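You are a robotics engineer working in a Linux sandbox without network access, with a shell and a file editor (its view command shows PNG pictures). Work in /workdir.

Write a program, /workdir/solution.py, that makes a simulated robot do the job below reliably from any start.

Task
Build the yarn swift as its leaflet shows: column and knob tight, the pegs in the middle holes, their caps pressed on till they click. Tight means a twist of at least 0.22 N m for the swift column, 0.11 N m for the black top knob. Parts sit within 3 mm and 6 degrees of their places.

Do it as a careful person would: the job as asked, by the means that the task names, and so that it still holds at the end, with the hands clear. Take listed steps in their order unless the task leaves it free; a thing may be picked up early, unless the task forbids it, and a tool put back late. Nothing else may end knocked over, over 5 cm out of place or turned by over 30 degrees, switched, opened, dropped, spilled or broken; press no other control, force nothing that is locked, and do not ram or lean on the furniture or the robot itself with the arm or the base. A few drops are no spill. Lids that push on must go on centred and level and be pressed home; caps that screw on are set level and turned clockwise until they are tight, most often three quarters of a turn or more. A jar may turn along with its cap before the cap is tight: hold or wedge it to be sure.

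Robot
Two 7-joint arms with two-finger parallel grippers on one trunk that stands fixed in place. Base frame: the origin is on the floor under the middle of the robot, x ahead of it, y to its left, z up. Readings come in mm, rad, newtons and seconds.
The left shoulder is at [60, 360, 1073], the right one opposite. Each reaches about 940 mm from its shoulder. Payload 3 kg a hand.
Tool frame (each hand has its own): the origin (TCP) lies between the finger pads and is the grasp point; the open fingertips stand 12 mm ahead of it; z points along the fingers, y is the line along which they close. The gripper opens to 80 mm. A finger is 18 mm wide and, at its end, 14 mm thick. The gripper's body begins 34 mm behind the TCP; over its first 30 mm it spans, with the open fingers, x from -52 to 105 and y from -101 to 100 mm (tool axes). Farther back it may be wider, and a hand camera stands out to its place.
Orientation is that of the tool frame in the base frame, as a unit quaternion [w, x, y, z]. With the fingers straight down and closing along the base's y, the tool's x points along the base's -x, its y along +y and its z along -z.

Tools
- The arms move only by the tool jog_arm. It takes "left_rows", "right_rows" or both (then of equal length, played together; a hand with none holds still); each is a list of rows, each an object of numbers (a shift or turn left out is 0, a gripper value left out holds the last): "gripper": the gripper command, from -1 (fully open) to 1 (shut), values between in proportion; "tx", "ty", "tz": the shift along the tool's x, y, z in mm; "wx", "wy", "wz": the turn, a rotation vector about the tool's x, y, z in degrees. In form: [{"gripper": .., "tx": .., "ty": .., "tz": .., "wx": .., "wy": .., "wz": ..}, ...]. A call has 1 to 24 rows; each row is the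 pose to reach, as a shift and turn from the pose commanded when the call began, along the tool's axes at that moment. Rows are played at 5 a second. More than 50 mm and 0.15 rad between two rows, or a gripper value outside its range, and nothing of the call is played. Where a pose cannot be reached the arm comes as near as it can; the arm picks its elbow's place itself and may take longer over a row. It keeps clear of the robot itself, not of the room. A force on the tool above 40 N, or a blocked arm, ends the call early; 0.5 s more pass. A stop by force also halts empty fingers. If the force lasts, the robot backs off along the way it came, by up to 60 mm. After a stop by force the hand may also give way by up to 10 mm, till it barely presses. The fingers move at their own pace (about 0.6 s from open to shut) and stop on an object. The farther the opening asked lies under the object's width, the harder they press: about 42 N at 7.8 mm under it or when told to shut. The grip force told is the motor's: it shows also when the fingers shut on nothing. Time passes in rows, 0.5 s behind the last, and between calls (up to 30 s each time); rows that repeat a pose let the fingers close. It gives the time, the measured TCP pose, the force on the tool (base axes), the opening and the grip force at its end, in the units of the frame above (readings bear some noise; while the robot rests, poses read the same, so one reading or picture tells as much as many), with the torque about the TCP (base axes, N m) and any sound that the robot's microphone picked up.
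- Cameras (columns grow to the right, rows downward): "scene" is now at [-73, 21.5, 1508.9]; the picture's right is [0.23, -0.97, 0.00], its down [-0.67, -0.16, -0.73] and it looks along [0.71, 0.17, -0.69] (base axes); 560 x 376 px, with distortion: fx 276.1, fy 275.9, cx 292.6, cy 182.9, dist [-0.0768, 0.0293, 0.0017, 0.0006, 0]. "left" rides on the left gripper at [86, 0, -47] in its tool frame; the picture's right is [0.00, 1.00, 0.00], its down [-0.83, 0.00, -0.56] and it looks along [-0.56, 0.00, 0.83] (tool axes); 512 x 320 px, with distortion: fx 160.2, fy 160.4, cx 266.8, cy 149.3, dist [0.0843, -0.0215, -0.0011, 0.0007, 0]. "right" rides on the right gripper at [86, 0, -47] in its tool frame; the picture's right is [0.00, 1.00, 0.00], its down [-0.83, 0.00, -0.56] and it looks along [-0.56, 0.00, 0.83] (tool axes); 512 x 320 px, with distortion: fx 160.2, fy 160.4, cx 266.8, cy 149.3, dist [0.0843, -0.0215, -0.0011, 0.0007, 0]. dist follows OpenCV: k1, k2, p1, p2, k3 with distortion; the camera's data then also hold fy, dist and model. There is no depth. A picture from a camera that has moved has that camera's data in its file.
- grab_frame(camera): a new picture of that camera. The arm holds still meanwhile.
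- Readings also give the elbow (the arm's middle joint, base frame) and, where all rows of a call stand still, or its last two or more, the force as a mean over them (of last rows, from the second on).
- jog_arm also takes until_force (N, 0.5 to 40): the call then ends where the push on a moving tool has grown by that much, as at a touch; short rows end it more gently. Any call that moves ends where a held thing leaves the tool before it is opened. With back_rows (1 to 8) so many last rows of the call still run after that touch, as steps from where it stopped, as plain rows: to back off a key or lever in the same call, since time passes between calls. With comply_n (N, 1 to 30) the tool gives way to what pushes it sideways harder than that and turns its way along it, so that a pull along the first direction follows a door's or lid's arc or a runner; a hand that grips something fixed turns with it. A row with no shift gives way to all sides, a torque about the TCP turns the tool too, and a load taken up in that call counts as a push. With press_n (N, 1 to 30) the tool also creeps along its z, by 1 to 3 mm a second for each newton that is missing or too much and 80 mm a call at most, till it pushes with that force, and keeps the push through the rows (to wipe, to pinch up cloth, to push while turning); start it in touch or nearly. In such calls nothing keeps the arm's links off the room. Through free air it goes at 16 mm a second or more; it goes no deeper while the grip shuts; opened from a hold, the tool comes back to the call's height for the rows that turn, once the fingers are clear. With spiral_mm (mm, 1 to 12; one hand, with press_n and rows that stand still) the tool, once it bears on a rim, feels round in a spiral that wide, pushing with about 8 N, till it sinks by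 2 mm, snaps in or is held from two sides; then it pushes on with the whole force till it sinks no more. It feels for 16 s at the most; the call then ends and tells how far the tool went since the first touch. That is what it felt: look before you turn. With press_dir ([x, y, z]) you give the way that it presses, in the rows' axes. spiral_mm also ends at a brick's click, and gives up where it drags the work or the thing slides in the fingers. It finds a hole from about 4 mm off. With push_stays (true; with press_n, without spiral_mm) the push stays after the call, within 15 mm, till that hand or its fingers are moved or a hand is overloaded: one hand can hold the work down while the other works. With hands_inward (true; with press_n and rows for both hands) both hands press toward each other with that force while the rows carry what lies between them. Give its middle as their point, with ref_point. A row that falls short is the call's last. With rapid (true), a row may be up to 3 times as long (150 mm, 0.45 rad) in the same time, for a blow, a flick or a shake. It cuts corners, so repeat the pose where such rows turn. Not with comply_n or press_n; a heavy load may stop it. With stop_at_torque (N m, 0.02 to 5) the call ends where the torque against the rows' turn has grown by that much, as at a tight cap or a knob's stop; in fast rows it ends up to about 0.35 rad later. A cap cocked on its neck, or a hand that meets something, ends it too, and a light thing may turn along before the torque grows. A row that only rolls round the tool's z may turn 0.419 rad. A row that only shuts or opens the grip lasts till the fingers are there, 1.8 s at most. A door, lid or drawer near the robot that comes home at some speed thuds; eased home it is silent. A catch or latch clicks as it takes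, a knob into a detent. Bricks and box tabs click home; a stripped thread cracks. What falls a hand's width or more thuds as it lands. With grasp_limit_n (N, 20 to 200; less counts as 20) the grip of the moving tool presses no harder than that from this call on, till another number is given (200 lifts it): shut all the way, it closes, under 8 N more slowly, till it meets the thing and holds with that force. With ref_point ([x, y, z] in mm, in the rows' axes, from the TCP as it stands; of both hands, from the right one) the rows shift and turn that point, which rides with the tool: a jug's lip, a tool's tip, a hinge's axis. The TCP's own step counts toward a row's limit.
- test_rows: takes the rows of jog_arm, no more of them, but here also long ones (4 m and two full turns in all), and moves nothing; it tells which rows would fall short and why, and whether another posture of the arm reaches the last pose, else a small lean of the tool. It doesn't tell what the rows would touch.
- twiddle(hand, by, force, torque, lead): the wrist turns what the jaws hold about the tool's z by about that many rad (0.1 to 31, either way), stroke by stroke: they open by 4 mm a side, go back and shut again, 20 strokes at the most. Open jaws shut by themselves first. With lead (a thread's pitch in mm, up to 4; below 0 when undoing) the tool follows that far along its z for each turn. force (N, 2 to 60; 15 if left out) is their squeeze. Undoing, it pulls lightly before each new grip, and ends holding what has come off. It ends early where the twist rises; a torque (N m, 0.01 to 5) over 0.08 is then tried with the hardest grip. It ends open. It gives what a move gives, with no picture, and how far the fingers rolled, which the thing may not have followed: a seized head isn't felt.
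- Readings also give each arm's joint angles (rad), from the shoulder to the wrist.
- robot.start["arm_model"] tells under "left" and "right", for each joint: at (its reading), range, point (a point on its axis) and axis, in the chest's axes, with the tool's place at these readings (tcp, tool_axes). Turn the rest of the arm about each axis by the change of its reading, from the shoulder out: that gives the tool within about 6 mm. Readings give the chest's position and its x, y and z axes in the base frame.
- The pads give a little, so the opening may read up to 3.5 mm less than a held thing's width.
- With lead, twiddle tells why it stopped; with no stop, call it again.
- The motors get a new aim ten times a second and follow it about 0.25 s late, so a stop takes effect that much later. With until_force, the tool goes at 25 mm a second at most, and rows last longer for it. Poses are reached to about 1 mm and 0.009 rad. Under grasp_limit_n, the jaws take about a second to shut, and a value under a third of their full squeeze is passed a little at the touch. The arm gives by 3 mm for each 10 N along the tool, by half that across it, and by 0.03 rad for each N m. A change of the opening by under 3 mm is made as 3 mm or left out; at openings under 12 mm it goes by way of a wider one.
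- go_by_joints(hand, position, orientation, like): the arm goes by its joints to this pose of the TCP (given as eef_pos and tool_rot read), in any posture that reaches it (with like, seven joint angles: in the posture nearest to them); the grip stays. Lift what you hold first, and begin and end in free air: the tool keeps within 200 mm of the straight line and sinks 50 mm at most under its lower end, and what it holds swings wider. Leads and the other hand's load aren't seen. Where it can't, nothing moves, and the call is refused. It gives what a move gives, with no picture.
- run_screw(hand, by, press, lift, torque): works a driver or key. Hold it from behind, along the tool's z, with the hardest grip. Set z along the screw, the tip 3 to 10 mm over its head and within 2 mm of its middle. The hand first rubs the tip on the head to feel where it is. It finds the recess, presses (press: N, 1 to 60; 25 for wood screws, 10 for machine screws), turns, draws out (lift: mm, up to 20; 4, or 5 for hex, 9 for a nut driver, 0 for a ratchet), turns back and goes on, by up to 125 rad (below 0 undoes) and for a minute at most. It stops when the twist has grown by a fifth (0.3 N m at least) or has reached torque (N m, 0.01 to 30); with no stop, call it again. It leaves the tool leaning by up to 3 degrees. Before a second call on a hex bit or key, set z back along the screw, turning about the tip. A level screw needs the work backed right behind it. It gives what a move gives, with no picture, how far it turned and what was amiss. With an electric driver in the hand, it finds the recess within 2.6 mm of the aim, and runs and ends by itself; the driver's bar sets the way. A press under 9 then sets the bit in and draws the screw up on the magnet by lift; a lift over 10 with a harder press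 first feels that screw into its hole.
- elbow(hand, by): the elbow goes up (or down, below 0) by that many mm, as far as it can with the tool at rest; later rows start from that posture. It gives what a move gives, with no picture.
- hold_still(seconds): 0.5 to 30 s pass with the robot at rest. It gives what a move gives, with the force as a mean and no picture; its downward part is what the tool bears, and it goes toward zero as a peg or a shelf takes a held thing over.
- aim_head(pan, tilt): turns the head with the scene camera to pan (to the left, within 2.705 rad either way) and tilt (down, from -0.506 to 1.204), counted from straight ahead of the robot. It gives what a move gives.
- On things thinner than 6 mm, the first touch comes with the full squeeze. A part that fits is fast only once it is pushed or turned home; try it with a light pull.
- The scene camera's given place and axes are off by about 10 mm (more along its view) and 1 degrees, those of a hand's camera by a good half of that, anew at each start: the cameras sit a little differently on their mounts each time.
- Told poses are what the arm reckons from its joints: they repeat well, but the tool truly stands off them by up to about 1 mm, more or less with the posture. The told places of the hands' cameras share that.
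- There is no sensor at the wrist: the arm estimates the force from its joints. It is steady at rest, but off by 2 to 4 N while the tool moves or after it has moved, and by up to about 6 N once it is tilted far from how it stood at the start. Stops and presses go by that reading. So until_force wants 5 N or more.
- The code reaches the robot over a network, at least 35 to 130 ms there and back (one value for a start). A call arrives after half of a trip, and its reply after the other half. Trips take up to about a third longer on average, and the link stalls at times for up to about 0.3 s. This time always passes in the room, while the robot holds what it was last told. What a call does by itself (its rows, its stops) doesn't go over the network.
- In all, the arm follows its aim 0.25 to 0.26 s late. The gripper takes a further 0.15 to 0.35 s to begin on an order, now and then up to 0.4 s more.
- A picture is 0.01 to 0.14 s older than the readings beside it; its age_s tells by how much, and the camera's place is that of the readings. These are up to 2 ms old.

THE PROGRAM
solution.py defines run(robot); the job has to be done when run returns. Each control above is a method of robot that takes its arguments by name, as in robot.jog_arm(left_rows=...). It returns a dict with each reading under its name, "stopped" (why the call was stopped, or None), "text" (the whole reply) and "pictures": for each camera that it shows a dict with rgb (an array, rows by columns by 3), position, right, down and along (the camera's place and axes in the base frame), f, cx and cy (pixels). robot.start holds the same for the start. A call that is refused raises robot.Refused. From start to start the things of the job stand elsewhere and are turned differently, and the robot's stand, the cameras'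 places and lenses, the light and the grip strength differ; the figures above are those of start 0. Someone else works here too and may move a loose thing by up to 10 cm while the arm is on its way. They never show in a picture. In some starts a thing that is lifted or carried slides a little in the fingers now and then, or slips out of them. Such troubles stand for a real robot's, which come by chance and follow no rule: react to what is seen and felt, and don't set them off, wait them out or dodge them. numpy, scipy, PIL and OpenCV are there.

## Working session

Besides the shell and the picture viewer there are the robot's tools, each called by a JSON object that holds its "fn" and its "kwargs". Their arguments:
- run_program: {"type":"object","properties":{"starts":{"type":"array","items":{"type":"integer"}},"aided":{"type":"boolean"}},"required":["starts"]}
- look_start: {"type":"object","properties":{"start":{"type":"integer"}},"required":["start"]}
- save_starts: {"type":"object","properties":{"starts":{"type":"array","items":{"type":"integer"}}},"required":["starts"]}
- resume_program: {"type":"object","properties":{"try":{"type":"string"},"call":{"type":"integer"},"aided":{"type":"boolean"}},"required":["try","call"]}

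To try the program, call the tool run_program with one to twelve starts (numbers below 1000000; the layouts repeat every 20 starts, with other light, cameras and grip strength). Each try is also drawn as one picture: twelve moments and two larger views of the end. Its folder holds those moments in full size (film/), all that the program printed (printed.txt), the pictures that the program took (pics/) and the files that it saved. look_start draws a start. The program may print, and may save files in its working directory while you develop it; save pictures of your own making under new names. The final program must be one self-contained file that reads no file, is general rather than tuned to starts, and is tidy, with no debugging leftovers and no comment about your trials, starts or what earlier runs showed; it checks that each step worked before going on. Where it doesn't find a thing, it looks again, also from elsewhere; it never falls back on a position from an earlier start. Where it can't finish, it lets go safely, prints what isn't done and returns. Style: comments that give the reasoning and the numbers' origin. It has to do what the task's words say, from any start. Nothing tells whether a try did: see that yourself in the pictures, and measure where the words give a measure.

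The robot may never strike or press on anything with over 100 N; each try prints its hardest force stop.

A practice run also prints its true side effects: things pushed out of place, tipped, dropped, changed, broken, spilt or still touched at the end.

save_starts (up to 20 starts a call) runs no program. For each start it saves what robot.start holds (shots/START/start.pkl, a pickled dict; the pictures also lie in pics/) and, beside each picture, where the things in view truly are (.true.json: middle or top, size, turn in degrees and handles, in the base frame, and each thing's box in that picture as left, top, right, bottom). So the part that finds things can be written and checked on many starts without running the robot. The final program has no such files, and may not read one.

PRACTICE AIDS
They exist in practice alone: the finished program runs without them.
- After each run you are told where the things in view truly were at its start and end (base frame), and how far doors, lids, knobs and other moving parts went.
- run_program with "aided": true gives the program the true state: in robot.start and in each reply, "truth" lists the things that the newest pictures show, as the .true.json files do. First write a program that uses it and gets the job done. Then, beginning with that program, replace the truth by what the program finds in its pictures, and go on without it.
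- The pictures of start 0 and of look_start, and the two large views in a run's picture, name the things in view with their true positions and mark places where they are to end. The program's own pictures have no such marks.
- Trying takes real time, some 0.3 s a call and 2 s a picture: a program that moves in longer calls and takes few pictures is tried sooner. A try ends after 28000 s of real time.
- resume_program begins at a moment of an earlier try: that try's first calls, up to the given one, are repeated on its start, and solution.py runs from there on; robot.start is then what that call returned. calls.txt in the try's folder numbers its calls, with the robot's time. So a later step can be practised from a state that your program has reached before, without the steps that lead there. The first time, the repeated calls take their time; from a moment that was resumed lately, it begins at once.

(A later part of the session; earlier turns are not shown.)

```bash
cd /workdir; cat src/j_swift.py src/k_survey.py
```

```text
# ---------------------------------------------------------------------------- the swift

# What each part sits on, and how far it can shift and turn there: the holes and notches are
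# about 0.8 wider than what goes in them, and the arms spin and rock on the ring.
BEARERS = {CROSS_FOOT: [STUDDED_FOOT], COLUMN: [STUDDED_FOOT], RING: [COLUMN], PALE_ARM: [COLUMN],
           DARK_ARM: [PALE_ARM], WASHER: [COLUMN], KNOB: [COLUMN], PEG: [PALE_ARM, DARK_ARM],
           CAP: [PEG]}
PLAY = {kind: np.array([0.3, 0.3, 0.2, 0, 0, 0]) for kind in ORDER} | {
    STUDDED_FOOT: np.array([4, 4, 0.3, 0, 0, 3 * DEG]),
    CROSS_FOOT: np.array([0.3, 0.3, 0.2, 0, 0, DEG]),
    PALE_ARM: np.array([0.3, 0.3, 0.3, DEG, DEG, 4 * DEG]),
    DARK_ARM: np.array([0.2, 0.2, 0.2, 0, 0.5 * DEG, DEG]),
    PEG: np.array([0.3, 0.3, 0.3, 2 * DEG, 2 * DEG, 0])}
# The threads' pitches, and the turns from where a part first rests on its thread to its seat.
THREADS = {COLUMN: (1.25, 4.0), KNOB: (1.0, 6.0)}


class Swift:
    """All seats of the swift, filled or not, each riding on the part that bears it."""

    def __init__(self, site):
        self.site, self.parts = site, seats_at(site)
        self.foot, self.bearer, self.offset = self.parts[0], {}, {}
        for part in self.parts[1:]:
            offsets = {other: apply(inv(other.pose), part.place) for other in self.parts
                       if other.kind in BEARERS[part.kind]}
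            bearer = min(offsets, key=lambda other: np.abs(offsets[other][:2]) @ (1, 2))
            self.bearer[part], self.offset[part] = bearer, offsets[bearer]
        self.rise = {kind: math.prod(thread) for kind, thread in THREADS.items()}    # left to screw
        self.leaning = []    # pegs that the last fit saw wedged in their holes

    def part(self, kind):
        return next(part for part in self.parts if part.kind is kind)

    def built(self):
        return [part for part in self.parts if part.present]

    def empty_seats(self):
        return [part for part in self.parts if not part.present]

    def with_riders(self, part):
        return [part] + [rider for other in self.parts if self.bearer.get(other) is part
                         for rider in self.with_riders(other)]

    def outermost(self):
        """The parts that nothing holds down yet."""
        built = self.built()
        return [part for part in built if part.kind in (PEG, built[-1].kind)
                and not any(rider.present for rider in self.with_riders(part)[1:])]

    def poses_if(self, part, new_pose):
        """Where a part and its riders would be if it moved."""
        change = new_pose @ inv(part.pose)
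        return {rider: change @ rider.pose for rider in self.with_riders(part)}

    def settle(self):
        """Puts each part upright in the middle of its play; only turns are kept."""
        base = self.foot.pose if self.foot.present else self.site
        put(self.poses_if(self.foot, flat(*base[:2, 3], yaw_of(base))))
        for part, bearer in self.bearer.items():
            offset = self.offset[part] + part.present * self.rise.get(part.kind, 0) * UP
            turn = rot(UP * yaw_of(inv(bearer.pose) @ part.pose))
            put(self.poses_if(part, bearer.pose @ pose(offset, turn)))

    def likeliest_turn(self, views, scene, bars, movers, most):
        """The poses of some parts after that turn about the column, of up to so many degrees,
        which lays the bars best on their colours."""
        known, rated = {part: part.pose for part in movers}, []
        for angle in np.arange(-most, most + 1, 3) * DEG:
            poses = {part: swung(m, self.foot.place, angle) for part, m in known.items()}
            put(poses)
            rated.append((sum(tint(views, bar, scene) for bar in bars) - 0.1 * abs(angle), poses))
        put(known)
        return max(rated, key=lambda item: item[0])[1]

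    def fit(self, views, scene):
        """Corrects all poses.  Feet or arms that the pictures hardly bear out have probably
        turned, and such a peg probably leans."""
        def doubted(part, least=0.42):
            return Evidence(views, part, scene).denies(least)

        self.settle()
        built, schedules = self.built(), (FROM_NEAR, FROM_AFAR)
        groups, play = [self.with_riders(p) for p in built], [PLAY[p.kind] for p in built]
        best_fit(views, groups, scene, play, schedules)
        feet, arms = self.parts[:2], [self.part(PALE_ARM), self.part(DARK_ARM)]
        for bars, movers, most in ((feet, feet, 45), (arms, self.with_riders(arms[0]), 180)):
            bars = [bar for bar in bars if bar.present]
            if any(map(doubted, bars)):
                turned = self.likeliest_turn(views, scene, bars, movers, most)
                best_fit(views, groups, scene, play, schedules, ({}, turned))
        pegs = [part for part in built if part.kind is PEG]
        for peg in pegs:
            if any(doubted(part, 0.5) for part in self.with_riders(peg) if part.present):
                # A peg pivots in the mouth of its hole, 12 over its bottom, and rises as it leans.
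                leans = [pose(12 * UP, rot(lean * DEG * heading(way))) @ pose((lean / 3 - 12) * UP)
                         for lean in (7, 14) for way in YAWS[::3]]
                best_fit(views, [self.with_riders(peg)], scene, PLAY[PEG] * (3, 3, 5, 2, 2, 0),
                         [FROM_NEAR], [{}] + [self.poses_if(peg, peg.pose @ m) for m in leans])
        self.leaning = [peg for peg in pegs if tilt_of(peg.pose) > 5 * DEG
                        and Evidence(views, peg, scene).edges > 0.4]

    def askew(self):
        """How far the arms are turned: while parts are still to come, from where room was
        planned for them, and in the end from lying along the feet."""
        wanted = self.site if self.empty_seats() else self.foot.pose
        return wrap(yaw_of(self.part(PALE_ARM).pose) - yaw_of(wanted), math.pi / 2)


# ---------------------------------------------------------------------------- the survey

BARS = [CROSS_FOOT, STUDDED_FOOT, PALE_ARM, DARK_ARM]
SMALL_PARTS = [COLUMN, KNOB, RING, WASHER, CAP, CAP, CAP, CAP]
KIT = [*BARS, *SMALL_PARTS, RACK, PEG, PEG, PEG, PEG]
# Where each hand looks from, in the bench's frame: x, y, height and the camera's heading.
OVERVIEWS = {"left": ((90, 540, 230, 0), (110, 300, 230, 0), (260, 440, 180, 0)),
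             "right": ((90, 230, 230, 0), (130, 20, 200, 0), (310, 60, 160, 10 * DEG))}
UNSEEN = Kind("anything", Shape().bar(TABLE_DEPTH, TABLE_WIDTH, 95), None,
              (TABLE_DEPTH, TABLE_WIDTH, 95), 0, 0)


def parking(hand):
    """Beside the body, clear of the bench, of the other arm and of the head's view."""
    return tool_pose((360, 470 * hand.side, 1040), 0)


class Survey:
    """Finds the bench, calibrates the hands' cameras and finds every part."""

    def __init__(self, robot):
        self.robot = robot
        self.hands = [Hand(robot, name) for name in HANDS]
        self.bench, self.things = None, []
        self.busy = None    # the hand that is over the bench

    def scene(self):
        return [self.bench.leaflet, *self.things]

    def room(self, *left_out):
        return Room(self.bench, [t for t in self.things if t not in left_out])

    def unseen_room(self):
        """The room as it must be taken while any part may stand anywhere."""
        middle = self.bench.frame @ pose((TABLE_DEPTH / 2, TABLE_WIDTH / 2, 0))
        return Room(self.bench, self.things + [Thing(UNSEEN, middle)])

    def busy_first(self):
        return sorted(self.hands, key=lambda hand: hand is not self.busy)

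    def hand_for(self, place):
        """The busy hand if it reaches a place with ease, else the one that reaches it better."""
        return max(self.busy_first(),
                   key=lambda hand: min(hand.posture(tool_pose(place, 0)).slack, 40))

    def go(self, hand, goal, room, width=None):
        """Takes a hand to a pose, once the other one has made way."""
        if self.busy not in (None, hand):
            self.park(room)
        self.busy = hand
        first, *corners = room.route(hand, goal, max(hand.opening, width or 0))
        # The fingers only move once they are clear of everything.
        if math.dist(first[:3, 3], hand.aim[:3, 3]) > 1:
            hand.move(first)
        hand.raise_elbow()
        hand.move(*corners, width=width)

    def park(self, room):
        if self.busy is not None:
            self.go(self.busy, parking(self.busy), room)
            self.busy = None

    def look(self, hand):
        return hand.look().balance(self.bench)

    def look_from(self, hand, x, y, height, yaw):
        """A picture from as near to this place as the hand can get; none if it can't."""
        room = self.unseen_room()
        goal = tool_pose(apply(self.bench.frame, (x, y, height)), yaw + yaw_of(self.bench.frame))
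        goal = drawn_in(hand, goal, 25.0)
        for back, up in sorted(itertools.product((0, 30, 60, 100), (0, 35, 70, 105)), key=sum):
            m = shifted(goal, up * UP - back * self.bench.frame[:3, 0])
            if room.clear(hand, m[None], 80, above=18.0)[0]:
                self.go(hand, m, room, 80)
                return [self.look(hand)]
        return []

    def look_near(self, place, hand=None, height=130):
        """Close pictures of a place from all round, as far as the wrist turns."""
        hand = hand or self.hand_for(place)
        x, y, _ = apply(inv(self.bench.frame), place)
        bearing = hand.bearing(place) - yaw_of(self.bench.frame)
        return [view for turn in (90, 0, -90, -180)
                for view in self.look_from(hand, x, y, height, bearing + hand.side * turn * DEG)]

    def overview(self, hand):
        return [view for place in OVERVIEWS[hand.name] for view in self.look_from(hand, *place)]

    def more_views(self):
        """Rounds of further pictures, each from a new side; the first round is empty."""
        yield []
        for yaw in (0, 80 * DEG, -80 * DEG):
            yield [view for y in (70, 330, 590) for x in (270, 120) for view in self.look_from(
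                self.hand_for(apply(self.bench.frame, (x, y, 0))), x, y, 150, yaw)]

    def missing(self, kinds):
        kinds = list(kinds)
        for thing in self.things:
            if thing.kind in kinds:
                kinds.remove(thing.kind)
        return kinds

    def assume_bench(self, frame):
        """Until the cameras are calibrated, the bench may be 30 mm off and the leaflet upright."""
        self.bench = Bench(frame, leaflet_on(frame, 3 * DEG), 15.0)

    def find_bench(self):
        start = self.robot.start
        views = [View(start["pictures"][hand.name], Hand(self.robot, hand.name))
                 for hand in self.hands]
        for hand in self.hands:
            hand.move(parking(hand), step=45.0)
        pan, tilt = start["head pan, tilt"]
        for turn in (0.0, 0.3, -0.3):
            if turn:
                self.robot.aim_head(pan=pan + turn, tilt=tilt)
            views.append(View(self.robot.grab_frame(camera="scene")["pictures"]["scene"]))
            score, frame = likeliest_bench(views)
            if score > 3:
                break
        self.assume_bench(frame)
        # The head can take the top's lower edge for its upper one, 50 mm off; from above, only
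        # the upper one shows.  These two places are clear even with such an error.
        above = [view for place in OVERVIEWS["left"][1::-1]
                 for view in self.look_from(self.hands[0], *place)]
        self.assume_bench(likeliest_bench(views[:3] + above)[1])

    def calibrate(self, hand):
        """Fits the camera's mount.  As the wrist turns, a wrong mount makes the bars seem to
        move, and at a wrong height they seem too long or too short."""
        views, bars = self.overview(hand), []
        for kind in BARS:
            bars += [guess for guess in guesses(views, self.bench, kind, 3)
                     if not any(overlaps(guess, other) for other in bars)][:1]
        if not bars:
            raise Trouble("no bar of the swift shows on the bench")
        groups, scene = [[bar] for bar in bars], self.scene()
        adjust(views, groups, scene, 2 * LYING_FLAT, reaches=(8, 5))
        views += self.look_near(apply(self.bench.frame, (170, 330 + 90 * hand.side, 0)), hand)
        adjust(views, groups, scene, 2 * LYING_FLAT, hand, (20, 14, 10, 7, 5, 3))
        return views

    def fit_bench(self, views):
        top, leaflet = Thing(BENCH, self.bench.frame), leaflet_on(self.bench.frame, 11 * DEG)
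        scene = [leaflet, *self.things]
        adjust(views, [[top, leaflet]], scene, np.array([20, 20, 0, 0, 0, 3 * DEG]),
               reaches=(12, 8, 5, 3))
        adjust(views, [[leaflet]], scene, np.array([5, 8, 0, 0, 5 * DEG, DEG]),
               reaches=(12, 8, 5, 3, 2))
        adjust(views, [[top]], scene, LYING_FLAT)
        self.bench = Bench(top.pose, leaflet, 2.0)

    def find_parts(self, views):
        self.things += find(views, self.bench, self.missing(BARS), self.scene())
        if self.missing([RACK]):
            self.things += find_rack(views, self.bench, self.scene())
        self.things += find(views, self.bench, self.missing(SMALL_PARTS), self.scene())

    def survey(self):
        self.things, self.busy, views = [], None, []
        self.find_bench()
        for hand in self.hands:
            views += self.calibrate(hand)
            self.fit_bench(views)
        for more in self.more_views():
            views += more
            self.find_parts(views)
            if not self.missing(KIT):
                break
        else:
            raise Trouble(f"the {self.missing(KIT)[0].name} is nowhere to be seen")
        for hand in self.hands:
            own = [view for view in views if view.hand is hand]
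            groups = [[thing] for thing in self.things if thing.kind is not RACK]
            adjust(own, groups, self.scene(), LYING_FLAT / 3, hand)
```

```bash
cd /workdir; cat src/l_skills.py; cat runs/059_start1008/printed.txt 2>/dev/null | head -30; ls runs | tail -22
```

```text
# ---------------------------------------------------------------------------- handling parts

HIGH = 135.0       # an empty hand looks round from here, over any part that stands on the bench
HOVER = 14.0       # over a part's first contact; this clears the spindle's thread, 9 long
BLOCKED = 1.3      # the arm gives 0.3 mm per N, so this lag behind the aim means about 4 N
TOUCH = 12.0       # N, well over the 6 N by which the arm's force reading can be off
# Heights over its seat where a part first meets the swift and where the fingers have it in.
# The arms rock 8 mm down under a peg or cap, so those show a miss only when taken deeper.
ENTRIES = {STUDDED_FOOT: (0, 0), CROSS_FOOT: (23, 9.5), COLUMN: (12, 5), RING: (31, 0.5),
           PALE_ARM: (25, 0.5), DARK_ARM: (20, 11), WASHER: (5, 0.5), KNOB: (9, 6),
           PEG: (12, -1), CAP: (8, -4)}
CIRCLES = [[radius * heading(k * math.pi / 4) for k in range(10)] for radius in (1, 1.7, 2.5)]
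ASIDES = [(x, y, 0) for x, y in ((0, 0), (1.8, 0), (-1.8, 0), (0, 1.3), (0, -1.3), (3.5, 0),
                                 (-3.5, 0))]


class Changed(Trouble):
    """Things don't lie as was planned for, but it is known how they do."""


def holding(hand, part_pose, near):
    """The tool's pose that puts its load at a pose, as near to another as symmetry allows."""
    tool = part_pose @ inv(hand.load.pose)
    turn = yaw_and_lean(near)[0] - yaw_and_lean(tool)[0]
    if hand.load.kind.is_bar:
        turn = round(turn / math.pi) * math.pi
    return swung(tool, part_pose[:3, 3], turn)


def peg_slide(view, peg):
    """How far a held peg has slid down.  Its lower end hardly shows against the pale arm, but its
    side is plain up to the shoulder, 72.7 high: there the log brightness changes by 0.28 or more
    within a millimetre, and by under 0.14 on the way up."""
    eye = apply(inv(peg.pose), view.camera[:3, 3])
    arc = [7 * heading(math.atan2(eye[1], eye[0]) + a) for a in np.linspace(-0.6, 0.6, 13)]
    heights = np.arange(view.tool[2, 3] - 20 - peg.place[2], 110, 0.25)
    uv, _ = view.project(apply(peg.pose, heights[:, None, None] * UP + arc))
    light = np.log(view.sample(uv) + 10).mean(-1)
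    change = np.abs(np.median(light[4:] - light[:-4], axis=1))
    first = np.argmax(change > 0.2)
    return (72.7 - heights[first + 2 + change[first:first + 8].argmax()]) * (change.max() > 0.2)


class Handler(Survey):
    """Takes parts, moves them about the bench and sets them into their seats."""

    def __init__(self, robot):
        super().__init__(robot)
        self.swift = None
        self.forgotten = []    # things that are to be searched for, where they were last

    def loose(self):
        return [t for t in self.things if t.kind is not RACK and t not in self.swift.parts]

    def forget(self, thing):
        self.things.remove(thing)
        self.forgotten.append(Thing(thing.kind, thing.pose))
        thing.present = thing not in self.swift.parts

    def lost(self, thing):
        self.forget(thing)
        return Trouble(f"the {thing.kind.name} doesn't show where it should be")

    def fit_loose(self, views, thing, schedules):
        if thing.racked:
            pegs = [other for other in self.loose() if other.racked]
            rack = [other for other in self.things if other.kind is RACK]
            best_fit(views, [rack + pegs] + [[peg] for peg in pegs], self.scene(),
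                     [LYING_FLAT] + [PLAY[PEG]] * len(pegs), schedules)
        else:
            rise = 1.5 * thing.fallen * (len(views) > 1)    # it is less sure what that lies on
            nudge(views, thing, self.scene(), LYING_FLAT + (0, 0, rise, 0, 0, 0), schedules)
            if thing.kind.is_bar:
                slide_along(views, thing, self.scene())
        return Evidence(views, thing, self.scene())

    def refit(self, views, thing):
        """Corrects a loose thing's pose, or raises Trouble if it isn't there."""
        evidence = self.fit_loose(views, thing, (FROM_NEAR, FROM_AFAR, (16, 12, *FROM_AFAR)))
        if evidence.score < 0.15 and evidence.edges < 0.5:
            raise self.lost(thing)

    def refit_swift(self, views, *checked):
        """Corrects the swift's poses, and checks that it and these parts of it are there."""
        self.swift.fit(views, self.scene())
        found = {part: Evidence(views, part, self.scene()) for part in self.swift.built()}
        for part in checked:
            if found[part].denies():
                raise self.lost(part)
        if sum(evidence.seen * (evidence.edges - 0.3) for evidence in found.values()) < 0:
            raise Trouble("the swift doesn't show where it should be")

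    def look_round(self, hand, target):
        """A picture, and a check that the other loose parts in it still lie where they did."""
        views = [self.look(hand)]
        for thing in self.loose():
            trial = Thing(thing.kind, thing.pose)
            scene = [other for other in self.scene() if other is not thing]
            nudge(views, trial, scene, LYING_FLAT / 2, [(3, 2)])
            if thing is not target and Evidence(views, trial, scene).denies():
                raise self.lost(thing)
        return views

    def grasp(self, move):
        """Takes hold of the part of a move, looking twice on the way down."""
        hand, thing, kind, planned = move.hand, move.thing, move.thing.kind, move.start
        grip = inv(level_frame(thing, kind.grip_height)) @ planned
        hover = max(25, thing.top + 22 - planned[2, 3])
        self.go(hand, raised(planned, max(TABLE_Z + HIGH - planned[2, 3], hover + 20)),
                self.unseen_room(), move.opening)
        views, room = self.look_round(hand, thing), Room(self.bench.tight, self.room(thing).things)
        for last in (False, True):
            self.refit(views, thing)
            move.start = level_frame(thing, kind.grip_height) @ grip
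            move.start[2, 3] = planned[2, 3]
            off = apart(move.start, planned)
            if off > 6 or off > 3 and not room.clear(hand, move.start[None], move.opening, 2.0)[0]:
                raise Changed(f"the {kind.name} lies a little elsewhere")
            if not last:
                hand.move(raised(move.start, hover), step=25)
                views = views * thing.fallen + [self.look(hand)]
        if not hand.glide(move.start, 5, until_force=TOUCH):
            raise Trouble(f"the fingers met something at the {kind.name}")
        hand.grip()
        if not (hand.holds(kind) or thing.fallen and -4 < hand.opening - kind.size[2] < 2):
            raise Trouble(f"the fingers closed to {hand.opening:.0f} mm on the {kind.name}")

    def take(self, move):
        hand, thing = move.hand, move.thing
        self.grasp(move)
        # The pads centre the part, and square it up unless it lies tilted by itself.
        held = thing.pose if thing.fallen else level_frame(thing, thing.kind.grip_height)
        in_hand = inv(move.start) @ held
        in_hand[:3, 3] = apply(inv(hand.pose), held[:3, 3])
        in_hand[1, 3] -= Thing(thing.kind, in_hand).middle[1]
        hand.load = Thing(thing.kind, in_hand)
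        self.things.remove(thing)
        self.look_at_load(hand, lifted=False)
        # Slowly at first: a peg has to come straight out of the rack.
        hand.move(raised(hand.aim, 20), step=7)

    def look_at_load(self, hand, lifted=True, shifts=True):
        """A picture, from which the load's pose in the fingers is corrected.  One camera hardly
        tells a shift along the pads from a slide down them.  So the shift is first measured
        while the part's height is known, and later pictures are searched for a slide first."""
        kind = hand.load.kind
        hand.check_load()
        view = self.look(hand)
        load, known = view.load[0], view.load[0].pose
        group = [Thing(kind, flat(*view.tool[:2, 3], yaw_of(view.tool), view.tool[2, 3]), False),
                 load]
        turns = np.array([0.2, 1.5 if kind is PEG else 0.5, 0.5 * kind.is_bar]) * DEG
        if lifted and kind is PEG and view.tool[2, 2] < -0.99:
            load.pose = raised(known, -peg_slide(view, load))
        elif lifted:
            slid = max(view.tool[2, 3] - load.place[2] - kind.grip_height, 0)
            slides = np.arange(-slid, load.top + 12 - view.tool[2, 3], 2)
            best_fit([view], [group], self.scene(), [0.15, 0.3, 1, *turns], [(3, 2, 1.5)],
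                     [{}] + [{load: raised(known, -slide)} for slide in slides])
        if abs(load.place[2] - known[2, 3]) < 1.5:
            load.pose = known
        if shifts:
            adjust([view], [group], self.scene(), [1 if lifted else 3, 0.3, 0.15, *turns])
        hand.load.pose = inv(view.tool) @ load.pose
        return view

    def put_down(self, hand, thing):
        """Notes that the hand's load has become that thing."""
        hand.load, thing.present = None, True
        self.things.append(thing)

    def withdraw(self, hand, thing):
        """Lifts the open hand off a thing and looks back at it."""
        hand.move(drawn_in(hand, raised(hand.aim, max(35, thing.top + 22 - hand.aim[2, 3])), 1.0),
                  step=15)
        return [self.look(hand)]

    def set_down(self, move, anyhow=False):
        hand, target = move.hand, move.target
        self.go(hand, raised(holding(hand, target.pose @ move.release, move.end), 24), self.room())
        if move.thing.fallen:
            hand.check_load()
        else:
            self.look_at_load(hand)
        end = holding(hand, target.pose @ move.release, move.end)
        if target.racked:
            self.feel_in(hand, raised(end, 12), [2.5, 5], CIRCLES)
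        hand.glide(raised(end, 0.3), 4, until_force=TOUCH)
        if hand.pose[2, 3] > end[2, 3] + 4 and not anyhow:
            raise Trouble(f"the {target.kind.name} met something on its way down")
        if move.how == "tip" and not anyhow:
            self.push_over(hand)
        else:
            hand.grip(move.opening)
        self.put_down(hand, target)
        return self.withdraw(hand, target)

    def push_over(self, hand):
        """Topples the bar that the leaning hand has set on an edge.  The loosened fingers go the
        way that its top does, ahead and a little up, so that it doesn't slide instead."""
        ahead = unit(-hand.aim[:3, 2] * (1, 1, 0))
        hand.grip(hand.opening + 7)
        hand.glide(shifted(hand.aim, 28 * ahead + 8 * UP), 3, until_force=TOUCH)

    def carry(self, move):
        self.take(move)
        views = self.set_down(move)
        if move.thing.fallen:
            self.forget(move.target)    # it may have toppled or rolled
        else:
            self.refit(views, move.target)

    def drag(self, move):
        hand, thing = move.hand, move.thing
        self.grasp(move)
        tools = raised(move.way()[1], 0.7)
        arrived = hand.play([*tools, tools[-1]])
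        now = raised(hand.pose @ inv(move.start) @ thing.pose, -0.7)
        thing.pose = flat(*now[:2, 3], yaw_of(now))
        hand.grip(move.opening)
        if not arrived:
            raise Trouble(f"the {thing.kind.name} met something as it was dragged")
        hand.retreat(70)
        self.refit([self.look(hand)], thing)

    def line_up(self, hand, seat, near):
        """Brings the load over its seat.  Returns the tool's pose at their first contact.  The
        load hides much of the seat, so that is seen from the side first; the last picture shows
        both, so that the camera's and the arm's own errors cancel."""
        def contact():
            entry = apply(seat.pose, (0, 0, ENTRIES[seat.kind][0]))
            return holding(hand, flat(*entry[:2], yaw_of(seat.pose), entry[2]), near)

        room = self.room()
        sides = raised(contact(), HOVER + 20) @ np.array([pose((0, y, 0)) for y in (50, -50, 0)])
        clear = room.clear(hand, sides, hand.opening, 3.0, 5.0, hand.load_points())
        self.go(hand, sides[clear | [False, False, True]][0], room)
        views = [self.look_at_load(hand)]
        self.refit_swift(views)
        hand.move(raised(contact(), HOVER + 20), raised(contact(), HOVER), step=15)
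        views.append(self.look_at_load(hand, shifts=False))    # the seat's edges would mislead
        self.refit_swift(views)
        if tilt_of(seat.pose) > 7 * DEG:
            raise Trouble(f"the seat of the {seat.kind.name} leans")
        return contact()

    def feel_in(self, hand, contact, depths, searches):
        """Lowers the load past its first contact.  Where it bears on a rim, it is led round
        under that light push till it drops in.  Returns whether it got down."""
        hand.move(raised(contact, 2), step=5)
        for depth in depths:
            goal = raised(contact, -depth)
            hand.glide(goal, 1.5)
            for search in searches:
                if hand.lag() > BLOCKED:
                    hand.play([shifted(goal, shift) for shift in search] + [goal] * 2)
            if hand.lag() > BLOCKED:
                return False
        return True

    def insert(self, hand, seat, near):
        """Sets the load into its seat, as far as the fingers take it.  A hole takes it from
        2 mm off; after a miss the aim is varied, first the way that the camera judges worst."""
        kind = seat.kind
        for aside in ASIDES:
            contact = self.line_up(hand, seat, near) @ pose(aside)
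            # However the arms are rocked, the end is reckoned from the level swift.
            depth = (ENTRIES[kind][0] - ENTRIES[kind][1]
                     + seat.place[2] - TABLE_Z - SEATS[kind][0][2, 3])
            if kind in (PEG, CAP):
                down = self.feel_in(hand, contact, [depth - 1], [])    # circles would spin the arms
            else:
                down = self.feel_in(hand, contact, np.arange(2.5, min(depth + 1, 8), 2.5), CIRCLES)
            if down:
                hand.glide(raised(contact, -depth), 4, until_force=TOUCH)
            hand.check_load()
            if down and hand.pose[2, 3] < contact[2, 3] - depth + 2.5:
                return
            hand.move(raised(contact, HOVER), step=5)
        raise Trouble(f"the {kind.name} didn't go onto its seat")
Trouble: the pale arm doesn't show where it should be.
Trouble: no hand can get the cross foot to its seat.
Trouble: no hand can get the cross foot to its seat.
Trouble: no hand can get the cross foot to its seat.
Trouble: no hand can get the cross foot to its seat.
Trouble: no hand can get the cross foot to its seat.
Trouble: no hand can get the cross foot to its seat.
Trouble: no hand can get the cross foot to its seat.
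Trouble: no hand can get the cross foot to its seat.
Trouble: no hand can get the cross foot to its seat.
Trouble: no hand can get the cross foot to its seat.
Trouble: no hand can get the cross foot to its seat.
Trouble: no hand can get the cross foot to its seat.
Trouble: no hand can get the cross foot to its seat.
Trouble: no hand can get the cross foot to its seat.
Not done: the cross foot isn't on; the column isn't on; the white ring isn't on; the pale arm isn't on; the dark arm isn't on; the brass washer isn't on; the black knob isn't on; the peg isn't on; the peg isn't on; the peg isn't on; the peg isn't on; the green cap isn't on; the green cap isn't on; the green cap isn't on; the green cap isn't on.
055_start196
056_start206
057_start206
058_start206
059_start1000
059_start1001
059_start1002
059_start1003
059_start1004
059_start1005
059_start1006
059_start1007
059_start1008
059_start1009
059_start1010
059_start1011
060_start1011
061_start1011
062_start1011
063_start1011
064_start1011
065_start1011
```

```bash
cd /workdir; cat dev/vt.py | head -60; cat dev/rec.py; cat src/g_arm.py; sed -n 870,890p runs/059_start1011/calls.txt | cut -c1-200
```

```text
# vision test helpers
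import sys,time,pickle
sys.path.insert(0,'/workdir/dev')
from sol import *
np.set_printoptions(precision=2,suppress=True,linewidth=170)
KN={'studded':STUDDED_FOOT,'cross':CROSS_FOOT,'white':RING,'brass':WASHER,'pale':PALE_ARM,'dark':DARK_ARM,'skein':PEG,'swift':COLUMN,'black':KNOB,'green':CAP}
class H:
    def __init__(s,name): s.name=name; s.mount=NOMINAL_MOUNT.copy(); s.load=None
    def read(s,d):
        h=s.name; q=d[h+'_tool_rot']; s.pose=pose(d[h+'_eef_pos'],Rotation.from_quat([*q[1:],q[0]]).as_matrix()); s.opening=d[h+'_opening']; return s
def load(f):
    Hs={h:H(h) for h in HANDS}; V=[]; S=[]
    for tag,c,d,last in pickle.load(open(f,'rb')):
        if tag=='start':
            S=[View(d['pictures']['scene'])]+[View(d['pictures'][h],Hs[h].read(d)) for h in HANDS]; S[0].truth=d.get('truth'); continue
        v=View(d['pictures'][c],None if c=='scene' else Hs[c].read(last)); v.tag=tag; v.truth=d.get('truth'); V.append(v)
    return Hs,S,V
def true_things(*truths):
    out=[]
    for T in truths:
        for t in T or []:
            k=KN.get(t['name'].split()[0])
            if k is None: continue
            p=flat(*t['centre'][:2],t['yaw']*DEG,t['foot_top_z'][0])
            if not any(o.kind is k and apart(o.pose,p)<6 for o in out): out.append(Thing(k,p))
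    return out
def rack_of(things):
    P=np.array([t.place for t in things if t.kind is PEG]); d=P[P[:,0].argmax()]-P[P[:,0].argmin()]
    return Thing(RACK,flat(*P.mean(0)[:2],math.atan2(d[1],d[0])))
def draw(v,things,scene=None,k=3,box=None):
    im=cv2.resize(v.rgb.clip(0,255).astype(np.uint8),None,fx=k,fy=k,interpolation=cv2.INTER_CUBIC)
    for t in things:
        o=Outline(v,t,scene or things)
        for p,n in zip(o.uv,o.normal):
            q=((p+.5)*k-.5).round().astype(int); im[q[1],q[0]]=(0,255,255)
            if k>4: cv2.circle(im,tuple(q.tolist()),1,(0,255,255),-1); r=(q+n*4).round().astype(int); cv2.circle(im,tuple(r.tolist()),0,(255,0,255),-1)
    return im
def save(name,ims,cols):
    h=max(i.shape[0] for i in ims); w=max(i.shape[1] for i in ims); W=np.zeros((h*-(-len(ims)//cols),w*cols,3),np.uint8)
    for k,i in enumerate(ims): W[k//cols*h:k//cols*h+i.shape[0],k%cols*w:k%cols*w+i.shape[1]]=i
    cv2.imwrite('/workdir/view/'+name,W[...,::-1])
FLAT=np.array([5,5,0,0,0,3*DEG])
def mount_err(h): return np.r_[h.mount[:3,3]-NOMINAL_MOUNT[:3,3],rotvec(inv(NOMINAL_MOUNT)@h.mount)/DEG]
# recording wrapper around the robot (dev only)
import pickle,time,builtins,cv2
class Rec:
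    def __init__(s,robot):
        s._r=robot; s.start=robot.start; s.last=robot.start; s.Refused=robot.Refused; s.n=0; s.truth=[]; s.all={}; s.f=open('log.pkl','wb')
    def __getattr__(s,n):
        def f(**k):
            d=getattr(s._r,n)(**k); s.n+=1
            if n=='grab_frame':
                pickle.dump((s.n,k['camera'],dict(d),{a:b for a,b in s.last.items() if a!='pictures'}),s.f); s.f.flush(); s.truth=d.get('truth') or []
                for i,t in enumerate(s.truth): s.all[t['name']]=t
            else: s.last=d
            return d
        return f


# ---------------------------------------------------------------------------- the arms

DOWN = np.diag([-1.0, 1.0, -1.0])
# From the arm model: shoulder to elbow, elbow to wrist, wrist to the tool's axis, along that
# axis to the TCP, and the angle between the elbow-wrist line and the forearm's own axis.
UPPER_ARM, FOREARM, WRIST_OFFSET, TOOL_LENGTH, FOREARM_KINK = 326.6, 392.8, 88.0, 207.0, 0.211
ROLL_MIDDLE, ROLL_HALF_RANGE = -0.785, 2.862
ROW_TURN, ROW_ROLL = 0.14, 0.40    # just under jog_arm's limits for one row


def tool_pose(position, yaw, tilt=0.0):
    """Fingers down with the camera facing along `yaw`; a positive tilt raises the camera."""
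    return pose(position, rot(UP * yaw) @ rot((0, tilt, 0)) @ DOWN)


def yaw_and_lean(m):
    """A tool's orientation as a turn about the vertical and then a lean (rotation vector)."""
    axis = cross(-UP, m[:3, 2])
    lean = unit(axis) * math.atan2(np.linalg.norm(axis), -m[2, 2])
    level = rot(-lean) @ m[:3, :3]
    return math.atan2(-level[1, 0], -level[0, 0]), lean


@dataclass
class Posture:
    wrist: np.ndarray
    elbow: np.ndarray
    wrist_axis: np.ndarray
    slack: np.ndarray    # how far the arm is from being stretched
    bend: np.ndarray
    roll: np.ndarray     # from the middle of the last joint's range

    def possible(self, slack):
        """Whether the joints keep within their ranges, which for the bend is -0.58 to 3.12."""
        return ((self.slack > slack) & (self.slack < 480) & (self.bend > -0.52) & (self.bend < 2.8)
                & (np.abs(self.roll) < ROLL_HALF_RANGE - 0.2))


class Hand:
    """One arm: what it can reach, its readings and its elementary moves."""

    def __init__(self, robot, name):
        self.robot, self.name = robot, name
        self.side = 1 if name == "left" else -1
        self.shoulder = np.array([60.0, 360.0 * self.side, 1073.0])
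        self.mount = NOMINAL_MOUNT.copy()
        self.load = None               # the part that it holds, posed in the tool's frame
        self.mishaps = []              # the tool's poses in moves that went wrong
        self.clicks = 0                # how many it has heard
        self.read(robot.start)
        self.aim = self.pose.copy()    # the commanded pose, from which jog_arm's rows count

    def posture(self, poses):
        """Wrist and elbow places, the wrist's axis, its bend and the last joint's roll, with
        the elbow up."""
        x, z = poses[..., :3, 0], poses[..., :3, 2]
        flange = poses[..., :3, 3] - TOOL_LENGTH * z - self.shoulder
        offset = in_plane = unit(cross(z, cross(UP, unit(flange * (1, 1, 0)))))
        for _ in range(3):
            wrist = flange - WRIST_OFFSET * offset
            span, along = np.linalg.norm(wrist, axis=-1, keepdims=True), unit(wrist)
            up = unit(UP - along[..., 2:] * along)
            angle = np.arccos(np.clip((FOREARM ** 2 + span ** 2 - UPPER_ARM ** 2)
                                      / (2 * FOREARM * span), -1, 1))
            axis = np.cos(angle + FOREARM_KINK) * along - np.sin(angle + FOREARM_KINK) * up
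            across = axis - dot(axis, z) * z
            sign = np.where(dot(across, in_plane) < 0, -1, 1)
            offset = unit(sign * across + 0.1 * in_plane)
        elbow = wrist - FOREARM * (np.cos(angle) * along - np.sin(angle) * up)
        bend = sign * np.arccos(np.clip(dot(axis, z), -1, 1))
        roll = self.side * np.arctan2(dot(cross(offset, x), z), -dot(offset, x))
        return Posture(wrist + self.shoulder, elbow + self.shoulder, cross(offset, z),
                       UPPER_ARM + FOREARM - span[..., 0], bend[..., 0],
                       wrap(roll[..., 0] - ROLL_MIDDLE))

    def suits(self, poses):
        """Which poses are fit to be planned.  As a leaning hand is lifted, its last joint winds on
        and its wrist may flip over.  A pose that went wrong twice is not tried again."""
        low, high = (self.posture(raised(poses, height)).roll for height in (0, 170))
        good = (np.abs(high) < ROLL_HALF_RANGE - 0.22) & (np.abs(high - low) < math.pi / 2)
        near = [(np.linalg.norm(poses[:, :3, 3] - m[:3, 3], axis=1) < 8)
                & (np.einsum("nij,ij->n", poses[:, :3, :3], m[:3, :3]) > 2.9) for m in self.mishaps]
        return good & (sum(near) < 2)

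    def bearing(self, point):
        return math.atan2(point[1] - self.shoulder[1], point[0] - self.shoulder[0])

    def between(self, start, end, step, step_turn=ROW_TURN):
        """Poses along a straight move that eases in and out.  The hand turns the way round
        that its last joint allows."""
        (yaw, lean), (end_yaw, end_lean) = yaw_and_lean(start), yaw_and_lean(end)
        swing = wrap(self.bearing(end[:3, 3]) - self.bearing(start[:3, 3]))
        roll = wrap(end_yaw - yaw - swing)
        if abs(roll) > 0.5:    # the ends of the joint's range are farther apart than that
            expected = self.side * np.diff(self.posture(np.array([start, end])).roll)[0]
            roll = expected + wrap(roll - expected)
        shift, turn = end[:3, 3] - start[:3, 3], swing + roll
        rows = max(np.linalg.norm(shift) / step,
                   (abs(turn) + np.linalg.norm(end_lean - lean)) / step_turn)
        steps = [1.0] if rows <= 0.5 else [0.5] + [1.0] * math.ceil(rows - 1) + [0.5]
        return [pose(start[:3, 3] + f * shift,
                     rot(lean + f * (end_lean - lean)) @ rot(UP * (yaw + f * turn)) @ DOWN)
                for f in np.cumsum(steps) / sum(steps)]

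    def read(self, reply):
        w, *xyz = reply[self.name + "_tool_rot"]
        self.pose = pose(reply[self.name + "_eef_pos"], Rotation.from_quat([*xyz, w]).as_matrix())
        self.opening = reply[self.name + "_opening"]
        self.force = np.array(reply[self.name + "_ft_force"], float)
        self.twist = reply[self.name + "_wrist_torque"][2]
        self.elbow = np.array(reply[self.name + "_elbow"], float)
        self.stopped, sounds = reply["stopped"], reply["text"].partition("heard:")[2]
        self.clicks += "snap" in sounds or "click" in sounds

    def send(self, rows, **options):
        self.read(self.robot.jog_arm(**{self.name + "_rows": rows}, **options))
        if self.stopped:
            self.aim = self.pose.copy()

    def play(self, poses, width=None, **options):
        """Goes through the poses; False if the robot stopped on the way."""
        while poses:
            # 21 rows keep the turn of one call under half a revolution.
            batch, poses = poses[:21], poses[21:]
            rows = []
            for step in inv(self.aim) @ np.array(batch):
                values = [*step[:3, 3], *rotvec(step) / DEG]
                rows.append(dict(zip(("tx", "ty", "tz", "wx", "wy", "wz"), map(float, values))))
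            if width is not None:
                rows[0]["gripper"] = 1 - width / 40
            self.send(rows, **options)
            if self.stopped:
                return False
            self.aim = batch[-1]
        return True

    def error(self, goal):
        """Distance from a pose, with a degree counted as a millimetre."""
        off = inv(goal) @ self.pose
        return max(np.linalg.norm(off[:3, 3]), np.linalg.norm(rotvec(off)) / DEG)

    def move(self, *goals, step=40.0, width=None, **options):
        """A move through free air by straight legs; raises Trouble if it doesn't get there."""
        poses = []
        for start, end in zip((self.aim, *goals), goals):
            # The arm lags behind its aim; a row's rest at each corner keeps it from cutting across.
            if not np.allclose(start, end, atol=1e-3) or not poses:
                poses += poses[-1:] + self.between(start, end, step)
        for _ in range(3):
            if not self.play(poses, width, **options):
                raise Trouble(f"the {self.name} hand was stopped: {self.stopped}")
            if self.error(goals[-1]) < 2.0:
                # The arm rests within half a millimetre of its aim, either way, so leaning the
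                # reckoned aim toward the readings averages both the scatter and the drift out.
                off = inv(self.aim) @ self.pose
                self.aim = self.aim @ pose(0.3 * off[:3, 3], rot(0.3 * rotvec(off)))
                return
            self.aim = self.pose.copy()
            poses = self.between(self.aim, goals[-1], min(step, 15.0))
            poses.append(poses[-1])
        raise Trouble(f"the {self.name} hand fell short by {self.error(goals[-1]):.0f} mm")

    def glide(self, goal, step, **options):
        """A slow, straight move that may end against something."""
        return self.play(self.between(self.aim, goal, step) + [goal], **options)

    def retreat(self, height):
        """Goes up as well as it can, wherever a trouble has left it."""
        self.glide(drawn_in(self, raised(self.aim, height)), 12)
        if self.error(self.aim) > 2:
            self.aim = self.pose.copy()

    def lag(self):
        """How far the hand is held up over its aim."""
        return self.pose[2, 3] - self.aim[2, 3]

    def roll(self, angle, advance=0.0, step=ROW_ROLL):
        """Turns about the tool's axis (clockwise from above) and advances along it."""
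        count = max(math.ceil(abs(angle) / step), 1)
        self.send([{"wz": angle / DEG * k / count, "tz": advance * k / count}
                   for k in range(1, count + 1)])
        if self.stopped:
            raise Trouble(f"the {self.name} hand was stopped: {self.stopped}")
        self.aim = self.aim @ pose((0, 0, advance), rot(UP * angle))

    def roll_to(self, goal):
        """Goes to an upright pose that differs from the present one mostly by a roll."""
        rolls = self.posture(np.array([self.aim, goal])).roll
        self.roll(self.side * (rolls[0] - rolls[1]))
        self.move(goal, step=5)

    def press(self, force, depth):
        """Sinks by small steps till it pushes that hard or hears a click; False if it sinks by
        more than `depth` instead.  The arm gives 0.3 mm per N or more."""
        free, floor, clicks = self.force[2], self.pose[2, 3] - depth, self.clicks
        for _ in range(20):
            missing = force - (self.force[2] - free)
            if missing < 2 or self.clicks > clicks:
                return True
            step = np.clip(0.3 * missing, 1, 2.5)
            if self.pose[2, 3] < floor or not self.glide(raised(self.aim, -step), 6):
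                break
        return False

    def mean_twist(self, angle, count):
        """Rolls on by steps and averages the torque: each move leaves its reading off anew, by
        about 0.1 N m."""
        twists = []
        for _ in range(count):
            self.roll(angle / count)
            twists.append(self.twist)
        return float(np.mean(twists))

    def raise_elbow(self):
        """The arm lets its elbow wander; reach and clearances are reckoned with it up."""
        if math.dist(self.elbow, self.posture(self.pose).elbow) > 55:
            self.read(self.robot.elbow(hand=self.name, by=200))

    def holds(self, kind):
        """The pads give, so a held part reads up to 3.5 mm narrower than it is."""
        return -4 < self.opening - kind.grip_width < 2

    def keeps_load(self):
        """Whether the load is still there, if only by its thinnest end, which is 6 wide."""
        return self.load is not None and 3 < self.opening < self.load.kind.grip_width + 6

    def check_load(self):
        if not self.keeps_load():
            raise Trouble(f"the {self.load.kind.name} slipped out of the fingers")

    def load_points(self):
        """Points over its load's bottom and top, in the tool's frame."""
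        if self.load is None:
            return None
        kind = self.load.kind
        return apply(self.load.pose, np.vstack([ground(kind, 0, z) for z in (0, kind.size[2])]))

    def grip(self, width=0.0, limit=200.0):
        self.send([{"gripper": 1 - width / 40}], grasp_limit_n=limit)

    def look(self):
        return View(self.robot.grab_frame(camera=self.name)["pictures"][self.name], self)
870 1277.8 s jog_arm
871 1277.8 s grab_frame
872 1280.8 s jog_arm
873 1280.8 s grab_frame
874 1283.2 s jog_arm
875 1285.9 s jog_arm
876 1286.9 s jog_arm
877 1287.8 s jog_arm
878 1288.8 s jog_arm
879 1289.7 s jog_arm
880 1290.6 s jog_arm
881 1291.6 s jog_arm
882 1294.3 s jog_arm
883 1295.3 s jog_arm
884 1296.6 s jog_arm
885 1296.7 s grab_frame
886 1298.6 s jog_arm
887 1299.5 s jog_arm
888 1302.1 s jog_arm
889 1302.1 s grab_frame
890 1304.3 s jog_arm
```

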